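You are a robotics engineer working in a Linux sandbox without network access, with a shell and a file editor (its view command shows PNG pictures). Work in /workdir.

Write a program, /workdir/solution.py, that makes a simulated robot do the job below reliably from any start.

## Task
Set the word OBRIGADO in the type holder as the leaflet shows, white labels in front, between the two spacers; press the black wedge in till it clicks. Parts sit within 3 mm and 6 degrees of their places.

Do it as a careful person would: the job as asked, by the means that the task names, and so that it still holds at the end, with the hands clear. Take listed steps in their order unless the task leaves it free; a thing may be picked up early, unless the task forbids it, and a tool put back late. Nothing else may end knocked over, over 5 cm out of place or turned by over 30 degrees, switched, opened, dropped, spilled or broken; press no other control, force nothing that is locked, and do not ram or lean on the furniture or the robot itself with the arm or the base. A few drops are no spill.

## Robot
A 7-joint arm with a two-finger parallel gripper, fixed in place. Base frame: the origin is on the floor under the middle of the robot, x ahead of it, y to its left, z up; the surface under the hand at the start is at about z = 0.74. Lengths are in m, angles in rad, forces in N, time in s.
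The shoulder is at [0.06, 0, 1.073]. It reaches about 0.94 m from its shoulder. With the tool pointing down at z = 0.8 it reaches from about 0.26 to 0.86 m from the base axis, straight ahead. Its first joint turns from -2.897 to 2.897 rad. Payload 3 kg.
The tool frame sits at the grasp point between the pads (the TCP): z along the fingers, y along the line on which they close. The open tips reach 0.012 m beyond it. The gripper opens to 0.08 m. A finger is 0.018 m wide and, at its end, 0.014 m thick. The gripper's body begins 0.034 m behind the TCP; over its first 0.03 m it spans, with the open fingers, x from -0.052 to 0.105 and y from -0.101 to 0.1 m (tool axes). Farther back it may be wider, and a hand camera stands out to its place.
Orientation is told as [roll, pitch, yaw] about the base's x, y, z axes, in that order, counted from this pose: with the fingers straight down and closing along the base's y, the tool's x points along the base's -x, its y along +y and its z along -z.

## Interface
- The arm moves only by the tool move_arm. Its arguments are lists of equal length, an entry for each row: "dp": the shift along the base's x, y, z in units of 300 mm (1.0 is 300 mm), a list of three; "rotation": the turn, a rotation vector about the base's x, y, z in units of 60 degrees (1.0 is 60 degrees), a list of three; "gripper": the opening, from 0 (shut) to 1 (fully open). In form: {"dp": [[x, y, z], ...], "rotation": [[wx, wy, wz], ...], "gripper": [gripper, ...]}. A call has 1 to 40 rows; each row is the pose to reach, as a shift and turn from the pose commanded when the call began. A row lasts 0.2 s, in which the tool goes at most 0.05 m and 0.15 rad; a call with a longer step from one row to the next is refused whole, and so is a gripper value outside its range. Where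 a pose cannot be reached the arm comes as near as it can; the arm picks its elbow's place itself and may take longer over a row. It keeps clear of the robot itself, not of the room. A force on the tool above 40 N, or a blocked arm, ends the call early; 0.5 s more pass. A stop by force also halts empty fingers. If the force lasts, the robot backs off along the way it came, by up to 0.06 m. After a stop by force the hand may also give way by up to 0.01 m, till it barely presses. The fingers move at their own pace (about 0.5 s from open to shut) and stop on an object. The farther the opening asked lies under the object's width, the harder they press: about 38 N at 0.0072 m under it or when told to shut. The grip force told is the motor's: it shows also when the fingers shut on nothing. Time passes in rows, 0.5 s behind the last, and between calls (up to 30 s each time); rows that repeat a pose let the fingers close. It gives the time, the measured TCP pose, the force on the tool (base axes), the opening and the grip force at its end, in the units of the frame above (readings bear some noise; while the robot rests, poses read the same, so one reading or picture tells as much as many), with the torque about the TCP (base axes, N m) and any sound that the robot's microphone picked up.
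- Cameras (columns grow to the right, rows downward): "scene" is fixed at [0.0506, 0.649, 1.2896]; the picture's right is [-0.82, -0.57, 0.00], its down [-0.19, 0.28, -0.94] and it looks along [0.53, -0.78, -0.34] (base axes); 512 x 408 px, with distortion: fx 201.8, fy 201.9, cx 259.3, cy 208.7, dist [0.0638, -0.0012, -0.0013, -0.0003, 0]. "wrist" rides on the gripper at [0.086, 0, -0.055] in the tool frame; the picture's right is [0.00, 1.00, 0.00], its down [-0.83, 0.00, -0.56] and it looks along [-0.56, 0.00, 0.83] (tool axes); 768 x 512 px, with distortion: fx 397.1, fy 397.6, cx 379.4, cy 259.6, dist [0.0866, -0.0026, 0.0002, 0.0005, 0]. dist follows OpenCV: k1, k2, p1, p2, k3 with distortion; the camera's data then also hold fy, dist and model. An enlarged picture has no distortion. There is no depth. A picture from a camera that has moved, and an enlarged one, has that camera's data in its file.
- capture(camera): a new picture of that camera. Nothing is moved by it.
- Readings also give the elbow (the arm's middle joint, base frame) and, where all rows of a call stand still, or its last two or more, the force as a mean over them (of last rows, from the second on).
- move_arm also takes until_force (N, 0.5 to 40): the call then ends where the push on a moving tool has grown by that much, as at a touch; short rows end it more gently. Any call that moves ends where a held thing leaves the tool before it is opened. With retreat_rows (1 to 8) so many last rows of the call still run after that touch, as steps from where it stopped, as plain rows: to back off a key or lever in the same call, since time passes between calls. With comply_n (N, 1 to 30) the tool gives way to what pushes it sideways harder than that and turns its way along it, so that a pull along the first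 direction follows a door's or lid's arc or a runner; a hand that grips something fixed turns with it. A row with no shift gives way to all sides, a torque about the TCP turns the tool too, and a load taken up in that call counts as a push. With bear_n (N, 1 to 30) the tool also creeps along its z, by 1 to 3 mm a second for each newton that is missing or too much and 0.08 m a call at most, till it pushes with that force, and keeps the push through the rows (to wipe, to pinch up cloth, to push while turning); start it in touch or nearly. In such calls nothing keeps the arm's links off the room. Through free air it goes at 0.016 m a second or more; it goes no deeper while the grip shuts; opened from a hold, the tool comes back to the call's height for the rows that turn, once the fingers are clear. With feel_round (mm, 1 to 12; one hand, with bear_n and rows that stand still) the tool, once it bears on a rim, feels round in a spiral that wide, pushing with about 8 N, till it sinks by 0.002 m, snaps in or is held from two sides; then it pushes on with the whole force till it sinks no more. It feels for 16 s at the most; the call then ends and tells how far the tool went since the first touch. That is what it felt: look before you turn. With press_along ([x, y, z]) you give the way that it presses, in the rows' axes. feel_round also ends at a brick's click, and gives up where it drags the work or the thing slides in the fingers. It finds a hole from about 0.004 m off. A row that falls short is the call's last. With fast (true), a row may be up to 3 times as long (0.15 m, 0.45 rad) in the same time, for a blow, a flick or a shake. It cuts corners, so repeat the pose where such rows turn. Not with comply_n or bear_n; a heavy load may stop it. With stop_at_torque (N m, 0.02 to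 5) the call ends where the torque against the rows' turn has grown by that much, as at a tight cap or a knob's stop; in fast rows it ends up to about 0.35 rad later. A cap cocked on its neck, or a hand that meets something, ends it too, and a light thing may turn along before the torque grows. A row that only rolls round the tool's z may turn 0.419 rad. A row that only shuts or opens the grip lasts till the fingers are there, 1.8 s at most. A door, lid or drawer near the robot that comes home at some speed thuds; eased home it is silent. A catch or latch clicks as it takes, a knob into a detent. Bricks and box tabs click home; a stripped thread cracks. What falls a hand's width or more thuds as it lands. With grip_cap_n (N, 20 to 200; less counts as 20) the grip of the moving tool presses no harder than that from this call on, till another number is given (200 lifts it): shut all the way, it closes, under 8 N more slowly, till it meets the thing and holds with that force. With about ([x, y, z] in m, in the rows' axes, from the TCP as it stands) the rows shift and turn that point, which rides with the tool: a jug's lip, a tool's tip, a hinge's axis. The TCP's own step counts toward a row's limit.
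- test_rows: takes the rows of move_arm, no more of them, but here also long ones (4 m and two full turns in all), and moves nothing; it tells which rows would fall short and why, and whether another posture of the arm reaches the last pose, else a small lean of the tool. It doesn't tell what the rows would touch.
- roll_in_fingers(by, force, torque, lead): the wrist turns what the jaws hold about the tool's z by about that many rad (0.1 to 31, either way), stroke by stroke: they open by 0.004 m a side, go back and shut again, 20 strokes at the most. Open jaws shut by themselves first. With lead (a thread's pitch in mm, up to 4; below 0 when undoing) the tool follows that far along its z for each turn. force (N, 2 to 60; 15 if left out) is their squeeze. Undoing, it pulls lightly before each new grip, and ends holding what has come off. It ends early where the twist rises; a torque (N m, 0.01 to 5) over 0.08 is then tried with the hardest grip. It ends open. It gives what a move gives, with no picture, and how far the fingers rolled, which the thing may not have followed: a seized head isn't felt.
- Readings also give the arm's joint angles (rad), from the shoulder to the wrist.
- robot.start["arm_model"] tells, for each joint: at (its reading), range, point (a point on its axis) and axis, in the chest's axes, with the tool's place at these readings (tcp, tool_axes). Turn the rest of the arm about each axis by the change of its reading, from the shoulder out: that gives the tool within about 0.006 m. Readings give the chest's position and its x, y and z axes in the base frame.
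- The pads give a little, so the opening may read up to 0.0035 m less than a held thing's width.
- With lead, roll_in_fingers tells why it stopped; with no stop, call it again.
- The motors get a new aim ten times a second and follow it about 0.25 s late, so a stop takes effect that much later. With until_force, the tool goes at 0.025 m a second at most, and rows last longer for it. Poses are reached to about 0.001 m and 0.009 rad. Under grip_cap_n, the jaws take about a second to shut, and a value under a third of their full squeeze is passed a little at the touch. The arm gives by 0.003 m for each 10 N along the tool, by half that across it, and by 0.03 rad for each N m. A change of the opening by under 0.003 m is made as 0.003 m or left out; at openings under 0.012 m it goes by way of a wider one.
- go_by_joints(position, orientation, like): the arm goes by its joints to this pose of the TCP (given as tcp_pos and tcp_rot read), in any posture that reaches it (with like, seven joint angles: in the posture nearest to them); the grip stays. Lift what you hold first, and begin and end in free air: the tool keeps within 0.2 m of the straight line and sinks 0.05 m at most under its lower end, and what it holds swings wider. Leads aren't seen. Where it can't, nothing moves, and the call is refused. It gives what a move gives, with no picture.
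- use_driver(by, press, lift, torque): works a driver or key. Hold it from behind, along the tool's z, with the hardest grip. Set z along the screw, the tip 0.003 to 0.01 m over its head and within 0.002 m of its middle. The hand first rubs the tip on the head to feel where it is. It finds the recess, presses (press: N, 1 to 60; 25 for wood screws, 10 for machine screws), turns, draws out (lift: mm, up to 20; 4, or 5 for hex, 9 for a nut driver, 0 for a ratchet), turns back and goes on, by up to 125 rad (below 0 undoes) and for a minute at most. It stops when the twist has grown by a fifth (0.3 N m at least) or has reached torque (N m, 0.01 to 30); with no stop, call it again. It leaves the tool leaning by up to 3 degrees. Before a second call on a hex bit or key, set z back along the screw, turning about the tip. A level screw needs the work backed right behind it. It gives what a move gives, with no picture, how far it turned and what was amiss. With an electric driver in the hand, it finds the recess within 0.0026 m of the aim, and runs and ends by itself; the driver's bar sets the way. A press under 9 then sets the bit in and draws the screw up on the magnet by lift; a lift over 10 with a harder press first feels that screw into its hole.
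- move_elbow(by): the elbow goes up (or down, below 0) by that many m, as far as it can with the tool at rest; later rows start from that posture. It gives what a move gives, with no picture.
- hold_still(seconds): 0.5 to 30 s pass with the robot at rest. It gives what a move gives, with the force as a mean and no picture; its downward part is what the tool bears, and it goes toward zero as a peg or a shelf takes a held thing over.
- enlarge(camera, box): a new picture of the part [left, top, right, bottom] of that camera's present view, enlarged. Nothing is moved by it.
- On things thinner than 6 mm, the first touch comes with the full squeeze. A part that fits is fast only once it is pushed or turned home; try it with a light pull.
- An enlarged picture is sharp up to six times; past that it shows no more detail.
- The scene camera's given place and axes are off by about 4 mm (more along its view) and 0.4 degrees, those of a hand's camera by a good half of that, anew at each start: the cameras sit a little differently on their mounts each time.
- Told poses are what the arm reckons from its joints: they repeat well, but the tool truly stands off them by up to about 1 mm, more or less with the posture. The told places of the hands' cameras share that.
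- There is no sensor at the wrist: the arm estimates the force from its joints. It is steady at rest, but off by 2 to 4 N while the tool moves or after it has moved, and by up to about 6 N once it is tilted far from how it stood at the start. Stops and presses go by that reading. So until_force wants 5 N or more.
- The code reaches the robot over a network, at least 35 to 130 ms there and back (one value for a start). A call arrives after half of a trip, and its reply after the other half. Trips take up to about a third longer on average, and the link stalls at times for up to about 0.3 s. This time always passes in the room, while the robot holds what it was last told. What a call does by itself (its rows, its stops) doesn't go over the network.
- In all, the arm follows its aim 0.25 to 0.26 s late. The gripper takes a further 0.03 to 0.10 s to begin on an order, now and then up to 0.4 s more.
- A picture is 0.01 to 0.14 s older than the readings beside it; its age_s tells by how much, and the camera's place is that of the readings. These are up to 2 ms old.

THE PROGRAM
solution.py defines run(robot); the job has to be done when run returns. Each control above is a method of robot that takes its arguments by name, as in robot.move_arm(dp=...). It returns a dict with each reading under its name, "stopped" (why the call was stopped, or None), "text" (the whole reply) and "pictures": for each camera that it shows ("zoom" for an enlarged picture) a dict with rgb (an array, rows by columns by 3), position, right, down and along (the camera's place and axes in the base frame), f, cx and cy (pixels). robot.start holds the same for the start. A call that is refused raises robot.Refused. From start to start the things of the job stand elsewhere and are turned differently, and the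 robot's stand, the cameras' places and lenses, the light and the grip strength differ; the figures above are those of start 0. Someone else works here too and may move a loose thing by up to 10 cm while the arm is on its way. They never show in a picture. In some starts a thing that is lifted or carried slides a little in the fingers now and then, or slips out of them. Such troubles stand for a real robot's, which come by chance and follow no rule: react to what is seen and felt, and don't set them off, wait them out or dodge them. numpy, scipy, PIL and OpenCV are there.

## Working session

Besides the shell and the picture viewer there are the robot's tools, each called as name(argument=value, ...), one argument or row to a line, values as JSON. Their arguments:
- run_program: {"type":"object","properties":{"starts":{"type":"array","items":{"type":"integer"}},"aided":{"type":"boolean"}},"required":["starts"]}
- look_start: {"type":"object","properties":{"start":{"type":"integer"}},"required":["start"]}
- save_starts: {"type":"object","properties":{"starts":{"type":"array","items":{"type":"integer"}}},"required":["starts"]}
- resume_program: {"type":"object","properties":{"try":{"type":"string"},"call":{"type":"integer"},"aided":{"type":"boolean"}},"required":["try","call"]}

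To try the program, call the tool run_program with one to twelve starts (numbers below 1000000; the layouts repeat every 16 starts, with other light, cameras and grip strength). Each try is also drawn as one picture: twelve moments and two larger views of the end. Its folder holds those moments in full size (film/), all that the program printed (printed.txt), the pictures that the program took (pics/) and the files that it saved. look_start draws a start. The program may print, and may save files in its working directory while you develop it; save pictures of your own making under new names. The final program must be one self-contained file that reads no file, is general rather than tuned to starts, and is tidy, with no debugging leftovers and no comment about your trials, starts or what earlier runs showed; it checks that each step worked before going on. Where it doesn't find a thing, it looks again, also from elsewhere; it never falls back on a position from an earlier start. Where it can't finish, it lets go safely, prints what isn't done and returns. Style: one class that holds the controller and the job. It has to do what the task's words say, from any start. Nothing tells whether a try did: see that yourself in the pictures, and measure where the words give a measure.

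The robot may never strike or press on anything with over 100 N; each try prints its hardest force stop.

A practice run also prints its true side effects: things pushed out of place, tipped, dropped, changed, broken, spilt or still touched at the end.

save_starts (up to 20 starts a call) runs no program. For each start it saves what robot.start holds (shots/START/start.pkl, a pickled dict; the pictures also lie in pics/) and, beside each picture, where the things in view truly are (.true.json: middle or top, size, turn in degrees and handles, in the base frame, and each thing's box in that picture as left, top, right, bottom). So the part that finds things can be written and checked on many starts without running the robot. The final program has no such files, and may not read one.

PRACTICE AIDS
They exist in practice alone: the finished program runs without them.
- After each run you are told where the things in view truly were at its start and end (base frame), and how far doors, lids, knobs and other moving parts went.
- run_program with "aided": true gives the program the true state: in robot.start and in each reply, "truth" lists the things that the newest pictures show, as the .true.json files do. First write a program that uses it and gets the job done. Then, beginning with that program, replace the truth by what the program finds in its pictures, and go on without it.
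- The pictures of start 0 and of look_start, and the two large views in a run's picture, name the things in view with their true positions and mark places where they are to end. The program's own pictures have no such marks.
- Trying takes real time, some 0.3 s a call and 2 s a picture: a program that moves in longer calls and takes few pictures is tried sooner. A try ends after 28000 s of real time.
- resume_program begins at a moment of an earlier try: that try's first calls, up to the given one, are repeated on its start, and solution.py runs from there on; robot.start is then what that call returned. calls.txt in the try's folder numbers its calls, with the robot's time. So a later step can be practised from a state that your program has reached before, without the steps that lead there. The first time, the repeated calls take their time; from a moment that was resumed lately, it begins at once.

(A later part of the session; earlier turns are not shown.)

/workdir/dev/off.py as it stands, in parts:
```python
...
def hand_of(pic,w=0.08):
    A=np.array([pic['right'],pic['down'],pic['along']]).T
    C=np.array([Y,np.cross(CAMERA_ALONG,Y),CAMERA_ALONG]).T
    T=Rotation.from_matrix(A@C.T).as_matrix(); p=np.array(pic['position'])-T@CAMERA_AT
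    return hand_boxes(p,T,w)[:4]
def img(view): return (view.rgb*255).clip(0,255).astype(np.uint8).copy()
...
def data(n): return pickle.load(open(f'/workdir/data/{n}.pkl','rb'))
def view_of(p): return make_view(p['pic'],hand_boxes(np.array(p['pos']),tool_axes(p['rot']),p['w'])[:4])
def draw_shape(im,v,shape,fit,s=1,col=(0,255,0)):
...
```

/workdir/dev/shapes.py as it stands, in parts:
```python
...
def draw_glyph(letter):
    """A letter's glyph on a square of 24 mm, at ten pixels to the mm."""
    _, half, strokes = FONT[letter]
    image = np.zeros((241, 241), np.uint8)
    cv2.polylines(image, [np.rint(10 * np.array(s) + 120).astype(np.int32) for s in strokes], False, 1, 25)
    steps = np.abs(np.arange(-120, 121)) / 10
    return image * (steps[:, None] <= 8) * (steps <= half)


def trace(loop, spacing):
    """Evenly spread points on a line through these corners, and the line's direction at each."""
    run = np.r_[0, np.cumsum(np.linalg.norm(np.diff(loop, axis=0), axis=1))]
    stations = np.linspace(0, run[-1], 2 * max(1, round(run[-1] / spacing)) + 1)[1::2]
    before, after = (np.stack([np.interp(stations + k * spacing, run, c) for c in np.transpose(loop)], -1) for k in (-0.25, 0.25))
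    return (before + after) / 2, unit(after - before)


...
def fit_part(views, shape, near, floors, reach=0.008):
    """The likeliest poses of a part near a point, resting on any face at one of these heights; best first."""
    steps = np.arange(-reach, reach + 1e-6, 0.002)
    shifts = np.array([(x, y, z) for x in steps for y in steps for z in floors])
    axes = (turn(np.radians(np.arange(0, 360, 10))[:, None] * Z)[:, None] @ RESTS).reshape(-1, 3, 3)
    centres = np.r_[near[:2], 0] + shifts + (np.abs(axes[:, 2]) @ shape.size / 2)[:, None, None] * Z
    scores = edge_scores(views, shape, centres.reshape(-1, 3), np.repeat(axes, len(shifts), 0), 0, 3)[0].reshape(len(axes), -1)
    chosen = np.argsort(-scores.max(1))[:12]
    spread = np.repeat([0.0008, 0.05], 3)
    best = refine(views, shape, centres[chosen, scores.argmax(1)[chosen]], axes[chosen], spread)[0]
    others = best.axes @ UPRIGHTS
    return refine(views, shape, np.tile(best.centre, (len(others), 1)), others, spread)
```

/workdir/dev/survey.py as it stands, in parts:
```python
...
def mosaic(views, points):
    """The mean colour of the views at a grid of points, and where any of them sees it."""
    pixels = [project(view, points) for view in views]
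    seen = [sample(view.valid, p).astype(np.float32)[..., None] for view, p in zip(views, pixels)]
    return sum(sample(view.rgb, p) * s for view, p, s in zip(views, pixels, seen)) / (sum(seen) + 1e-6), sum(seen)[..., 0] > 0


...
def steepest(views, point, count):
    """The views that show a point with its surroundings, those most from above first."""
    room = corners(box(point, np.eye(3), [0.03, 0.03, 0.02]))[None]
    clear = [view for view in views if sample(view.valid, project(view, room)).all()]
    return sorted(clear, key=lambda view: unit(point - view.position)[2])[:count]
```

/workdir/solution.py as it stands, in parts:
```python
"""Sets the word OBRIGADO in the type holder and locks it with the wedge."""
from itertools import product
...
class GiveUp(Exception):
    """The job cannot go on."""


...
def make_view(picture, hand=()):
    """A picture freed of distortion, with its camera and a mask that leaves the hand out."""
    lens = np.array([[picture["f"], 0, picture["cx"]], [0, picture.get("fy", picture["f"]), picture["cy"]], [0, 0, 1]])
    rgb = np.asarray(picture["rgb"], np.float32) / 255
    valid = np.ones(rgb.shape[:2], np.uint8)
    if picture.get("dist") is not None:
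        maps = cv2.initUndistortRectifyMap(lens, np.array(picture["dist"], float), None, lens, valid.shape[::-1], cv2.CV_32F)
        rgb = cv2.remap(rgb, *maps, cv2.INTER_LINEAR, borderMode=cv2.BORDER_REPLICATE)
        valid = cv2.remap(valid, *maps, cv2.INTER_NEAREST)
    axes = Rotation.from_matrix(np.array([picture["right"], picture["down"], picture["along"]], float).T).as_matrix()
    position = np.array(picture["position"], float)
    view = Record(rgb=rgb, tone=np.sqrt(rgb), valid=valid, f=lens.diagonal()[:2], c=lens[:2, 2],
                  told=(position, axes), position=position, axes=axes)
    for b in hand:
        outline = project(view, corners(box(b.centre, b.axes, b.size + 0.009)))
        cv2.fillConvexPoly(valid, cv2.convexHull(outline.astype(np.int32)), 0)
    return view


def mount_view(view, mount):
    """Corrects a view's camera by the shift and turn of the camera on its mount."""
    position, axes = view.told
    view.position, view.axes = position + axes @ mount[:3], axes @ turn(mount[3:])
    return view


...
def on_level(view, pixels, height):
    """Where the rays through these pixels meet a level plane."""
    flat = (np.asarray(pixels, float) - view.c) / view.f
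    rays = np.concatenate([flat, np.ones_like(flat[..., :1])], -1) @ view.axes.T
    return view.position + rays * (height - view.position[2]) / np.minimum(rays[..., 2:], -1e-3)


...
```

```bash
cd /workdir && cp dev/core.py dev/core_old.py
cat > dev/core.py <<'E'
"""Sets the word OBRIGADO in the type holder, between two spacers, and locks it with the wedge.

The hand camera is calibrated on the holder's rim. Each part is then found in a survey of the bench,
measured from close by with an edge model, and set into the slot by touch. A part that cannot be
taken the way it has to go in is first moved to a free spot, and stood up there if it lies.
"""
from itertools import product
from types import SimpleNamespace as Record

import cv2
import numpy as np
from scipy.optimize import least_squares
from scipy.spatial.transform import Rotation

ROW = ["spacer", *"OBRIGADO", "spacer", "wedge"]    # toward the holder's red arrow

X, Y, Z = np.eye(3)
TABLE_GUESS = 0.74
TOUCH = 6.0                                 # N
CARRY_HEIGHT = 0.058                        # of a carried part's lowest point, above the table

# The hand, in tool axes.
FINGERS_DOWN = np.diag([-1.0, 1.0, -1.0])
CAMERA_AT = np.array([0.086, 0.0, -0.055])
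CAMERA_ALONG = np.array([-0.563, 0.0, 0.826])
TIP = 0.012
WRIST = 0.21
WRIST_REACH = 0.84
YAW_RANGE = np.radians([-105.0, 195.0])     # counted from the way that the arm reaches out
FLIP_YAWS = np.radians([65.0, 115.0])
FLIP_PITCHES = np.radians([50.0, -35.0])

# The holder: origin in the middle of the rim, x toward the red arrow, y toward the handle.
RIM_HEIGHT = 0.032
RIM = (0.190, 0.0337)
SLOT = (0.1748, 0.0215)
SLOT_DEPTH = 0.0075
ARROW_X = 0.0925

# The parts: x along the row, the label toward -y, z up.
DEPTH = 0.020
LETTER_HEIGHT = 0.023
RELIEF = 0.0019
BEVEL = 0.0002
LABEL = (0.0096, -0.0019, 0.0085)           # width, lower edge, upper edge

RACK = (0.144, 0.104, 0.011)
RACK_FLOOR = 0.008
RACK_PLACES = list(product((-0.049, 0, 0.049), (-0.028, 0.028)))
LEAFLET_LEAN = np.radians(35)
CELL = 0.0015
BENCH = np.stack(np.meshgrid(np.arange(-0.45, 0.45, CELL), np.arange(-0.33, 0.36, CELL), [0.0]), -1)[:, :, 0]


class Mishap(Exception):
    """A step went wrong and has to be tried anew."""


class GiveUp(Exception):
    """The job cannot go on."""


# ---------------------------------------------------------------- geometry

def unit(v):
    return v / np.linalg.norm(v, axis=-1, keepdims=True)


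def wrap(angle):
    return (angle + np.pi) % (2 * np.pi) - np.pi


def turn(rotvec):
    return Rotation.from_rotvec(rotvec).as_matrix()


def angle_between(first, second):
    return Rotation.from_matrix(first.T @ second).magnitude()


def heading(v):
    return np.arctan2(v[1], v[0])


def apart(first, second):
    return np.hypot(*(first - second)[:2])


def tool_axes(angles):
    return Rotation.from_euler("xyz", angles).as_matrix() @ FINGERS_DOWN


def tool_pose(position, axes):
    """Position, roll, pitch and yaw in one array, the yaw counted the way that the wrist gets there."""
    roll, pitch, yaw = Rotation.from_matrix(axes @ FINGERS_DOWN).as_euler("xyz")
    middle = heading(position) + YAW_RANGE.mean()
    return np.r_[position, roll, pitch, middle + wrap(yaw - middle)]


def shifted(pose, shift):
    return pose + np.r_[shift, 0, 0, 0]


def box(centre, axes, size, name=None):
    return Record(centre=np.array(centre, float), axes=np.array(axes, float), size=np.array(size, float), name=name)


def corners(b):
    return b.centre + (np.array(list(product((-0.5, 0.5), repeat=3))) * b.size) @ b.axes.T


def upper_face(b):
    """The index of a box's most upright axis, and that axis pointing up."""
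    k = np.argmax(np.abs(b.axes[2]))
    return k, b.axes[:, k] * np.sign(b.axes[2, k])


def levelled(b):
    """A box's axes once it has tipped onto its lowest face."""
    return Rotation.align_vectors([Z], [upper_face(b)[1]])[0].as_matrix() @ b.axes


def clearance(first, second):
    """The narrowest gap between two lists of boxes; negative where they overlap."""
    (ca, aa, sa), (cb, ab, sb) = ([np.array([getattr(b, key) for b in boxes]) for key in ("centre", "axes", "size")]
                                  for boxes in (first, second))
    ea, eb = np.broadcast_arrays(aa.transpose(0, 2, 1)[:, None], ab.transpose(0, 2, 1)[None])
    ways = np.concatenate([ea, eb, np.cross(ea[:, :, :, None], eb[:, :, None]).reshape(len(ca), len(cb), 9, 3)], 2)
    ways = unit(ways + 1e-9)
    gaps = (np.abs(ways @ (cb[None] - ca[:, None])[..., None]) - np.abs(ways @ aa[:, None]) @ sa[:, None, :, None] / 2
            - np.abs(ways @ ab[None]) @ sb[None, :, :, None] / 2)
    return gaps.max((2, 3)).min()


def hand_boxes(pose, opening):
    """Boxes round the pads, fingers, body, camera and wrist."""
    half, axes = opening / 2, tool_axes(pose[3:])
    spans = [((-0.009, 0.009), (half, half + 0.014), (-0.008, TIP)),
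             ((-0.009, 0.009), (-half - 0.014, -half), (-0.008, TIP)),
             ((-0.011, 0.011), (half + 0.005, half + 0.027), (-0.036, -0.008)),
             ((-0.011, 0.011), (-half - 0.027, -half - 0.005), (-0.036, -0.008)),
             ((-0.021, 0.021), (-0.101, 0.101), (-0.060, -0.034)),
             ((-0.032, 0.032), (-0.104, 0.104), (-0.130, -0.060)),
             ((-0.053, -0.028), (-0.030, 0.030), (-0.092, -0.051)),
             ((0.070, 0.092), (-0.020, 0.020), (-0.080, -0.043)),
             ((0.085, 0.107), (-0.020, 0.020), (-0.080, -0.055)),
             ((-0.046, 0.046), (-0.100, 0.100), (-0.170, -0.110))]
    return [box(pose[:3] + axes @ np.mean(s, axis=1), axes, np.ptp(s, axis=1)) for s in spans]


def carried(pose, part, goal):
    """The tool pose that brings a part, which is held in this pose, to a goal."""
    rotation = goal.axes @ part.axes.T
    return tool_pose(goal.centre + rotation @ (pose[:3] - part.centre), rotation @ tool_axes(pose[3:]))


# ---------------------------------------------------------------- edge models

def arc(x, y, rx, ry, start, end):
    angles = np.radians(np.linspace(start, end, 24))
    return list(zip(x + rx * np.cos(angles), y + ry * np.sin(angles)))


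def stem(x):
    return [(x, -9), (x, 9)]


# For each letter: the width of its body, half the width of its glyph, and the glyph's strokes (mm).
FONT = {
    "A": (18.6, 8.4, [[(-7.6, 9), (0, -6.3), (7.6, 9)], [(-4, 2.9), (4, 2.9)]]),
    "B": (14.6, 5.9, [stem(-4.6), [(-7, -6.7)] + arc(1.0, -3.6, 3.1, 3.1, -90, 90) + [(-5, -0.5)],
                      arc(1.0, 3.1, 3.6, 3.6, -90, 90) + [(-7, 6.7)]]),
    "D": (16.1, 6.8, [stem(-5.5), [(-8, -6.7)] + arc(-0.5, 0, 6.0, 6.7, -90, 90) + [(-8, 6.7)]]),
    "E": (12.8, 5.1, [stem(-3.8), [(-6, -6.7), (6, -6.7)], [(-4, -0.3), (2.5, -0.3)], [(-6, 6.7), (6, 6.7)]]),
    "G": (16.8, 7.0, [arc(0, 0, 5.7, 6.7, 5, 310), [(1.4, 0.6), (6, 0.6)]]),
    "I": (11.0, 3.6, [stem(0), [(-5, -6.7), (5, -6.7)], [(-5, 6.7), (5, 6.7)]]),
    "L": (12.2, 4.8, [stem(-3.5), [(-6, 6.7), (6, 6.7)]]),
    "O": (17.8, 7.6, [arc(0, 0, 6.3, 6.7, 0, 360)]),
    "P": (13.8, 5.6, [stem(-4.3), [(-7, -6.7)] + arc(0.4, -2.8, 3.9, 3.9, -90, 90) + [(-4, 1.1)]]),
    "R": (15.1, 6.0, [stem(-4.7), [(-7, -6.7)] + arc(1.2, -3.2, 3.5, 3.5, -90, 90) + [(-4, 0.3)],
                      [(0.3, 0.8), (5.1, 6.8)]]),
    "U": (19.4, 8.5, [[(7.2, -9)] + arc(0, 1.5, 7.2, 5.2, 0, 180) + [(-7.2, -9)]]),
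}
GLYPH_STEPS = np.abs(np.arange(-120, 121)) / 10


def draw_glyph(letter):
    """A letter's glyph on a square of 24 mm, at ten pixels to the mm."""
    _, half, strokes = FONT[letter]
    image = np.zeros((241, 241), np.uint8)
    cv2.polylines(image, [np.rint(10 * np.array(s) + 120).astype(np.int32) for s in strokes], False, 1, 25)
    return image * (GLYPH_STEPS[:, None] <= 8) * (GLYPH_STEPS <= half)


def glyph_bank():
    """Every glyph at every turn, at a pixel to the mm: letters, yaws, masks of the body's top, patterns."""
    entries = []
    for letter, degrees in product(FONT, range(0, 360, 5)):
        body = (GLYPH_STEPS[:, None] < 9.5) & (GLYPH_STEPS < FONT[letter][0] / 2 - 0.5)
        warp = cv2.getRotationMatrix2D((120, 120), -degrees, 1)
        glyph, mask = (cv2.resize(cv2.warpAffine(np.float32(image), warp, (241, 241)), (24, 24), interpolation=cv2.INTER_AREA).ravel()
                       for image in (draw_glyph(letter), body))
        pattern = glyph - glyph @ mask / mask.sum()
        entries.append((letter, np.radians(degrees), mask, pattern * mask / np.sqrt(pattern ** 2 @ mask)))
    return [np.array(column) for column in zip(*entries)]


def trace(line, spacing):
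    """Evenly spread points on a line through these corners, and the line's direction at each."""
    run = np.r_[0, np.cumsum(np.linalg.norm(np.diff(line, axis=0), axis=1))]
    stations = np.linspace(0, run[-1], 2 * max(1, round(run[-1] / spacing)) + 1)[1::2]
    before, after = (np.stack([np.interp(stations + k * spacing, run, c) for c in line.T], -1) for k in (-0.25, 0.25))
    return (before + after) / 2, unit(after - before)


def make_shape(name, size, lines, spacing=0.0015):
    """An edge model from (corners, normal, normal) lines; a line shows when one of its two faces does."""
    traced = [trace(np.array(line[0], float), spacing) for line in lines]
    normals = [np.tile(line[1:], (len(points), 1, 1)) for line, (points, _) in zip(lines, traced)]
    points, tangents, normals = (np.concatenate(c, dtype=np.float32) for c in (*zip(*traced), normals))
    return Record(name=name, size=np.array(size), points=points, tangents=tangents, normals=normals, spacing=spacing)


def rectangle(width, low, high):
    return [(-width / 2, low), (width / 2, low), (width / 2, high), (-width / 2, high)]


def outline(ring, normal):
    return [([ring[k - 1], ring[k]], normal, normal) for k in range(len(ring))]


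def prism(profile, depth=DEPTH - 2 * BEVEL):
    """The edges of an (x, z) profile, given anticlockwise, that is drawn out along y."""
    ring, half = np.array([(x, 0, z) for x, z in profile]), depth / 2 * Y
    sides = unit(np.cross(Y, np.roll(ring, -1, axis=0) - ring))
    return ([([p - half, p + half], sides[k - 1], sides[k]) for k, p in enumerate(ring)]
            + [([ring[k - 1] + s * half, p + s * half], sides[k - 1], s * Y) for k, p in enumerate(ring) for s in (-1, 1)])


def letter_shape(letter):
    width, top = FONT[letter][0] / 1000, LETTER_HEIGHT / 2
    contours = cv2.findContours(draw_glyph(letter), cv2.RETR_LIST, cv2.CHAIN_APPROX_NONE)[0]
    return make_shape(letter, (width, DEPTH, LETTER_HEIGHT), prism(rectangle(width - BEVEL, BEVEL - top, top - RELIEF))
                      + [([(x, y, top) for x, y in (contour[:, 0] - 120) / 10000], Z, Z) for contour in contours]
                      + outline([(x, -DEPTH / 2, z) for x, z in rectangle(*LABEL)], -Y))


GLYPH_BANK = glyph_bank()
SHAPES = {letter: letter_shape(letter) for letter in FONT}
SHAPES["spacer"] = make_shape("spacer", (0.014, DEPTH, 0.0186), prism(rectangle(0.0138, -0.00915, 0.00915)))
SHAPES["wedge"] = make_shape("wedge", (0.016, DEPTH, 0.032), prism(
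    np.array([(-4.8, -16), (4.8, -16), (7.8, -10.2), (7.8, 15.7), (-7.8, 15.7), (-7.8, -10.2)]) / 1000))
RACK_SHAPE = make_shape("rack", RACK, prism(rectangle(RACK[0], -RACK[2] / 2, RACK_FLOOR - RACK[2] / 2), RACK[1]), 0.004)
RIM_SHAPE = make_shape("rim", (*RIM, 0), [line for w, d in (RIM, SLOT)
                                          for line in outline([(x, y, 0) for x, y in rectangle(w, -d / 2, d / 2)], Z)], 0.002)
QUARTER_TURNS = Rotation.create_group("O").as_matrix().round()
RESTS = np.array([Rotation.align_vectors([Z], [up])[0].as_matrix() for up in (Z, -Z, X, -X, Y, -Y)])


def equivalents(part):
    """The same part in all the orientations that cannot be told apart."""
    count = {"spacer": 4, "wedge": 2}.get(part.name, 1)
    return [box(part.centre, part.axes * signs, part.size, part.name)
            for signs in ((1, 1, 1), (-1, -1, 1), (1, -1, -1), (-1, 1, -1))[:count]]


# ---------------------------------------------------------------- pictures

def make_view(picture, hand=()):
    """A picture freed of distortion, with its camera and a mask that leaves the hand out."""
    lens = np.array([[picture["f"], 0, picture["cx"]], [0, picture.get("fy", picture["f"]), picture["cy"]], [0, 0, 1]])
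    rgb = np.asarray(picture["rgb"], np.float32) / 255
    valid = np.ones(rgb.shape[:2], np.uint8)
    if picture.get("dist") is not None:
        maps = cv2.initUndistortRectifyMap(lens, np.array(picture["dist"], float), None, lens, valid.shape[::-1], cv2.CV_32F)
        rgb = cv2.remap(rgb, *maps, cv2.INTER_LINEAR, borderMode=cv2.BORDER_REPLICATE)
        valid = cv2.remap(valid, *maps, cv2.INTER_NEAREST)
    axes = Rotation.from_matrix(np.array([picture["right"], picture["down"], picture["along"]], float).T).as_matrix()
    position = np.array(picture["position"], float)
    view = Record(rgb=rgb, valid=valid, f=lens.diagonal()[:2], c=lens[:2, 2], told=(position, axes), position=position, axes=axes)
    for b in hand:
        pixels = project(view, corners(box(b.centre, b.axes, b.size + 0.009)))
        cv2.fillConvexPoly(valid, cv2.convexHull(pixels.astype(np.int32)), 0)
    return view


def mount_view(view, mount):
    """Corrects a view's camera by the shift and turn of the camera on its mount."""
    position, axes = view.told
    view.position, view.axes = position + axes @ mount[:3], axes @ turn(mount[3:])
    return view


def project(view, points):
    q = (points - view.position) @ view.axes
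    return q[..., :2] / np.maximum(q[..., 2:], 1e-3) * view.f + view.c


def on_level(view, pixels, height):
    """Where the rays through these pixels meet a level plane."""
    flat = (np.asarray(pixels, float) - view.c) / view.f
    rays = np.concatenate([flat, np.ones_like(flat[..., :1])], -1) @ view.axes.T
    return view.position + rays * (height - view.position[2]) / np.minimum(rays[..., 2:], -1e-3)


def sample(image, pixels):
    """Interpolated values at rows of pixels; zero outside the image."""
    pixels = np.ascontiguousarray(pixels, np.float32)
    return np.concatenate([cv2.remap(image, pixels[k:k + 30000], None, cv2.INTER_LINEAR) for k in range(0, len(pixels), 30000)])


def steepest(views, point, count=3):
    """The views that show a point with its surroundings, those most from above first."""
    room = corners(box(point, np.eye(3), [0.03, 0.03, 0.02]))[None]
    clear = [view for view in views if sample(view.valid, project(view, room)).all()]
    return sorted(clear, key=lambda view: unit(point - view.position)[2])[:count]


def mosaic(views, points):
    """The mean colour of the views at a grid of points, and where any of them sees it."""
    pixels = [project(view, points) for view in views]
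    seen = [sample(view.valid, p).astype(np.float32)[..., None] for view, p in zip(views, pixels)]
    total = sum(sample(view.rgb, p) * s for view, p, s in zip(views, pixels, seen))
    return total / (sum(seen) + 1e-6), sum(seen)[..., 0] > 0


def likeness(rgb, kind):
    """How much a colour is like the black of the wedge, the grey of a spacer or the brass of a letter."""
    red, green, blue = np.moveaxis(rgb, -1, 0)
    if kind == "wedge":
        return np.clip(1 - red / 0.25, 0, 1)
    if kind == "spacer":
        return np.clip(blue - 1.5 * np.abs(red - blue), 0, 1)
    return 3 * np.clip(green - blue - 0.6 * np.abs(red - green), 0, 1)


def blobs(value, allowed, count):
    """The cells of the strongest round spots of a part's size in a map of the bench."""
    mask, width = allowed.astype(np.float32), 0.008 / CELL
    smooth = cv2.GaussianBlur(value * mask, (0, 0), width) / (cv2.GaussianBlur(mask, (0, 0), width) + 1e-3)
    xx, xy, yy = (cv2.Sobel(smooth, cv2.CV_32F, *d, scale=width ** 2 / 4) for d in ((2, 0), (1, 1), (0, 2)))
    response = (-(xx + yy) / 2 - np.hypot((xx - yy) / 2, xy)) * mask
    peaks = np.argwhere((response == cv2.dilate(response, np.ones((13, 13)))) & (response > 0.008))
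    return tuple(peaks[np.argsort(-response[tuple(peaks.T)])[:count]].T)


def read_glyph(view, near, height):
    """The upright letter whose glyph, at this height, fits best near a point, and how well it matches."""
    letters, yaws, masks, patterns = GLYPH_BANK
    steps = np.arange(-22.75, 23, 0.5) / 1000
    pixels = project(view, np.r_[near[:2], height] + np.stack(np.meshgrid(steps, steps, [0.0]), -1)[:, :, 0])
    green = cv2.resize(sample(view.rgb[..., 1] * view.valid, pixels), None, fx=0.5, fy=0.5, interpolation=cv2.INTER_AREA)
    patches = np.lib.stride_tricks.sliding_window_view(green, (24, 24)).reshape(-1, 24 * 24).T
    spread = masks @ patches ** 2 - (masks @ patches) ** 2 / masks.sum(1, keepdims=True)
    match = (patterns @ patches / np.sqrt(np.maximum(spread, 0) + 0.05)).reshape(-1, 23, 23)
    entry, row, column = np.unravel_index(np.argmax(match), match.shape)
    centre = np.r_[near[:2] + np.array([column - 11, row - 11]) / 1000, height - LETTER_HEIGHT / 2]
    name = str(letters[entry])
    return Record(**vars(box(centre, turn(yaws[entry] * Z), SHAPES[name].size, name)), match=match.max())


def edge_view(view, target, span, grain):
    """The part of a view round a target, at grain (m) to the pixel, with coarse to fine maps of its edges."""
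    metres = (target - view.position) @ view.axes[:, 2] / view.f[0]
    scale = min(1.5, metres / grain)
    size = (int(span / metres * scale),) * 2
    shift = size[0] / 2 - scale * project(view, target)
    warp = np.c_[scale * np.eye(2), shift]
    tone = cv2.warpAffine(cv2.GaussianBlur(np.sqrt(view.rgb), (0, 0), max(0.7, 0.8 / scale)), warp, size, flags=cv2.INTER_CUBIC)
    valid = cv2.erode(cv2.warpAffine(view.valid, warp, size, flags=cv2.INTER_NEAREST), np.ones((5, 5))).astype(np.float32)
    gx, gy = (cv2.Sobel(tone, cv2.CV_32F, *d, scale=1 / 8) for d in ((1, 0), (0, 1)))
    tensor = np.dstack([(gy * gy - gx * gx).sum(-1), -2 * (gx * gy).sum(-1)])
    power = np.linalg.norm(tensor, axis=-1) + 1e-12
    noise = 0.002 + 3 * np.sqrt(np.median(power[valid > 0])) if valid.any() else 1
    ridge = (power / cv2.dilate(power, np.ones((3, 3)))) ** 4
    field = tensor * (valid * ridge / (power + noise ** 2))[..., None]
    blurred = [cv2.GaussianBlur(field, (0, 0), blur) * blur * 1.6 for blur in (4.0, 2.2, 1.2)]
    fields = [np.dstack([f / np.maximum(1, np.linalg.norm(f, axis=-1, keepdims=True)), valid]) for f in blurred]
    return Record(position=view.position, axes=view.axes, f=view.f * scale, c=view.c * scale + shift, fields=fields, tone=tone)


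def edge_scores(views, shape, centres, axes, level, stride=1):
    """For each pose: the length of edges that the views bear out, less what they deny; and the length in sight."""
    points, tangents, normals = shape.points[::stride], shape.tangents[::stride], shape.normals[::stride]
    score, sight = 0, 1e-9
    for view in views:
        rotation = (axes.swapaxes(-1, -2) @ view.axes).astype(np.float32).reshape(-1, 3, 3)
        origin = ((centres - view.position) @ view.axes).astype(np.float32)
        eye = -unit((rotation @ origin[..., None])[..., 0])
        facing = np.clip(np.maximum(eye @ normals[:, 0].T, eye @ normals[:, 1].T) / 0.3, 0, 1)
        (x, y, z), (tx, ty, tz) = (rotation.transpose(2, 0, 1) @ v.T for v in (points, tangents))
        z = z + origin[:, 2:]
        x, y = (x + origin[:, :1]) / z, (y + origin[:, 1:2]) / z
        dx, dy = tx - x * tz, ty - y * tz
        field = sample(view.fields[level], np.dstack([c * float(f) + float(middle) for c, f, middle in zip((x, y), view.f, view.c)]))
        length = np.hypot(dx, dy) + 1e-6
        weight = facing * length * field[..., 2]
        agreement = (field[..., 0] * (dx * dx - dy * dy) + field[..., 1] * 2 * dx * dy) / length ** 2
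        score, sight = score + (weight * (agreement - 0.25)).sum(-1), sight + weight.sum(-1)
    return score * shape.spacing * stride, sight * shape.spacing * stride


def label_score(view, centre, axes):
    """Speaks for or against a letter's pose by whether its front is white where the label belongs."""
    facing = np.clip(unit(centre - view.position) @ axes[:, 1] / 0.3 - 0.3, 0, 1)
    spots = np.array([[(x, -DEPTH / 2, z + dz) for x in (-0.0035, 0.0035) for dz in (-0.002, 0, 0.002)] for z in (0.0033, -0.007)])
    red, _, blue = sample(view.tone, project(view, centre + spots @ axes.T)).mean(1).T
    label, brass = blue / (red + 1e-3)
    return 0.02 * facing * np.clip((label - brass) / 0.1 - 1, -1, 1)


def judge(views, shape, centre, axes):
    """A pose with its score and its quality, the score for each length in sight; each view may be a little off."""
    steps = np.linspace(-0.0004, 0.0004, 5)
    nudges = np.array(list(product(steps, steps, [0])))
    results = [edge_scores([view], shape, centre + nudges @ view.axes.T, axes, 2) for view in views]
    score, sight = sum(s.max() for s, _ in results), sum(s.max() for _, s in results)
    if shape.name in FONT:
        score += sum(label_score(view, centre, axes) for view in views)
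    return Record(**vars(box(centre, axes, shape.size, shape.name)), score=score, quality=score / max(sight, 0.05))


def refine(views, shape, centres, axes, spread=(0.0008,) * 3 + (0.05,) * 3, levels=(0, 0, 0, 1, 1, 1, 1, 2, 2, 2, 2, 2)):
    """Lets each pose climb to the best score near it, with first steps of this spread; best first."""
    random = np.random.default_rng(0)
    for step, level in enumerate(levels):
        tries = random.normal(size=(24, 6)) * spread * 0.82 ** step
        tries = np.vstack([tries, -tries])
        scores, _ = edge_scores(views, shape, (centres[:, None] + tries[:, :3]).reshape(-1, 3),
                                turn(tries[:, 3:]) @ axes[:, None], level, 1 if level == 2 else 2)
        best = tries[np.argsort(-scores.reshape(len(centres), -1))[:, :6]].mean(1)
        centres, axes = centres + best[:, :3], turn(best[:, 3:]) @ axes
    return sorted((judge(views, shape, *pose) for pose in zip(centres, axes)), key=lambda fit: -fit.score)


def search(views, shape, centres, axes, reach, **options):
    """Tries each of these poses at level shifts within reach, and refines the best of them."""
    steps = np.arange(-reach, reach + 1e-6, 0.002)
    shifts = np.array(list(product(steps, steps, [0])))
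    scores = np.array([edge_scores(views, shape, centre + shifts, a, 0, 3)[0] for centre, a in zip(centres, axes)])
    chosen = np.argsort(-scores.max(1))[:12]
    return refine(views, shape, centres[chosen] + shifts[scores.argmax(1)[chosen]], axes[chosen], **options)


def fit_part(views, shape, near, floors):
    """The likeliest poses of a part near a point, resting on any face at one of these heights; best first."""
    axes = (turn(np.radians(np.arange(0, 360, 10))[:, None] * Z)[:, None] @ RESTS).reshape(-1, 3, 3)
    centres = np.array([np.r_[near[:2], floor + np.abs(a[2]) @ shape.size / 2] for floor in floors for a in axes])
    best = search(views, shape, centres, np.tile(axes, (len(floors), 1, 1)), 0.010)[0]
    return refine(views, shape, np.tile(best.centre, (len(QUARTER_TURNS), 1)), best.axes @ QUARTER_TURNS)


def fit_rim(view, centre, axes):
    """The pose in which the holder's rim matches one view, sought near this one."""
    views = [edge_view(view, centre, 0.26, 0.0005)]
    turns = turn(np.radians(np.arange(-3, 4))[:, None] * Z) @ axes
    rough = search(views, RIM_SHAPE, np.tile(centre, (len(turns), 1)), turns, 0.014, spread=(0.001, 0.001, 0.002, 0.01, 0.01, 0.01))[0]
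    return refine(views, RIM_SHAPE, rough.centre[None], rough.axes[None], (0.0003, 0.0003, 0.0006, 0.006, 0.006, 0.002), (2,) * 10)[0]


def find_holder(view, height):
    """The best match of the holder's rim round a red arrow; None where nothing red shows."""
    red, green, blue = view.rgb.transpose(2, 0, 1)
    redness = red - np.maximum(green, blue) - np.abs(green - blue)
    mask = (redness > 0.14) & (redness > 0.3 * red) & (redness > cv2.blur(redness, (21, 21)) + 0.08) & (view.valid > 0)
    _, _, stats, middles = cv2.connectedComponentsWithStats(mask.astype(np.uint8))
    axes = turn(np.radians(np.arange(360.0))[:, None] * Z)
    fits = []
    for k in 1 + np.argsort(-stats[1:, cv2.CC_STAT_AREA])[:12]:
        arrow = on_level(view, middles[k], height)
        if 0.3 < np.hypot(*arrow[:2]) < 0.9:
            views, centres = [edge_view(view, arrow, 0.45, 0.0008)], arrow - ARROW_X * axes[:, :, 0]
            best = np.argmax(edge_scores(views, RIM_SHAPE, centres, axes, 1)[0])
            fits += refine(views, RIM_SHAPE, centres[[best]], axes[[best]], (0.001, 0.001, 0.002, 0, 0, 0.01))
    return max(fits, key=lambda fit: fit.score, default=None)


def mat_bearing(pictures, height):
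    """The direction in which these pictures show the dark red mat; None if they do not."""
    spots = []
    for view in map(make_view, pictures):
        red, green, blue = cv2.blur(view.rgb, (3, 3)).transpose(2, 0, 1)
        mask = (red > 1.3 * green) & (blue > 0.98 * green) & (red > 0.1) & (view.valid > 0)
        spots += [p for p in on_level(view, np.argwhere(mask)[::5, ::-1], height) if 0.4 < np.hypot(*p[:2]) < 0.95]
    return heading(np.median(spots, axis=0)) if len(spots) > 20 else None


E
cat > /tmp/t1.py <<'E'
exec(open('/workdir/dev/off.py').read().replace("hand_boxes(np.array(p['pos']),tool_axes(p['rot']),p['w'])","hand_boxes(np.r_[p['pos'],p['rot']],p['w'])"))
import time
for n in range(16):
    D=data(n); o=f'{n}'; t=time.time()
    for p in D['pics'][:1]+D['pics'][7:13]:
        v=view_of(p); f=find_holder(v,0.772)
        if f is None: o+='  none     '; continue
        o+=f"  {'T' if np.linalg.norm(f.centre-D['centre'])<0.015 and abs(wrap(heading(f.axes[:,0])-D['yaw']))<.1 else 'F'} {1000*f.score:4.0f} {f.quality:.2f}"
    print(o,round(time.time()-t,1))
E
sed -i "s/hand_boxes(np.array(p\['pos'\]),tool_axes(p\['rot'\]),p\['w'\])/hand_boxes(np.r_[p['pos'],p['rot']],p['w'])/; s/return hand_boxes(p,T,w)/return hand_boxes(tool_pose(p,T),w)/" dev/off.py; python /tmp/t1.py
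```

```text
0  T  183 0.22  none       T  274 0.34  none       F   97 0.23  T  139 0.21  none      0.4
1  T  203 0.24  none       T  284 0.34  none       T   69 0.17  T  158 0.20  F   39 0.29 1.4
2  T  205 0.25  none       T  296 0.36  none       T   61 0.23  T  201 0.24  F    4 0.02 0.6
3  T  195 0.22  F    0 0.00  T  263 0.32  none       F   69 0.18  T  213 0.25  none      0.5
4  T  204 0.24  none       T  247 0.30  T  105 0.32  T   71 0.18  T  150 0.19  F  -80 -0.12 1.1
5  T  223 0.27  F  -83 -0.19  T  274 0.33  F   -0 -0.00  T   90 0.23  T  266 0.32  none      0.5
6  T  268 0.33  F  -61 -0.16  T  292 0.35  F    1 0.02  T   69 0.26  T  135 0.21  none      1.1
7  T  245 0.30  F -113 -0.23  T  306 0.37  none       F   57 0.13  T  134 0.19  none      0.8
8  T  225 0.27  F -113 -0.23  T  305 0.37  F  -22 -0.13  T   76 0.20  T  180 0.27  none      1.1
9  T  173 0.21  none       T  225 0.27  none       T   60 0.17  T  143 0.22  T  110 0.16 0.3
10  T  194 0.24  F  -59 -0.22  T  285 0.34  F   -6 -0.11  F   44 0.11  T  180 0.24  F  -20 -0.04 2.5
11  T  180 0.22  none       T  288 0.35  F  -54 -0.14  F   86 0.18  T  210 0.25  F   37 0.07 0.9
12  T  192 0.24  none       T  296 0.36  none       T   49 0.14  T  141 0.22  F   -5 -0.02 1.1
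13  T  176 0.20  none       T  304 0.37  none       T   63 0.17  T  224 0.27  F   11 0.04 0.5
14  T  208 0.24  none       T  246 0.30  none       T   60 0.16  T  145 0.17  none      0.4
15  T  228 0.28  F  -18 -0.23  T  314 0.38  none       T   69 0.27  T   79 0.11  none      0.6
```

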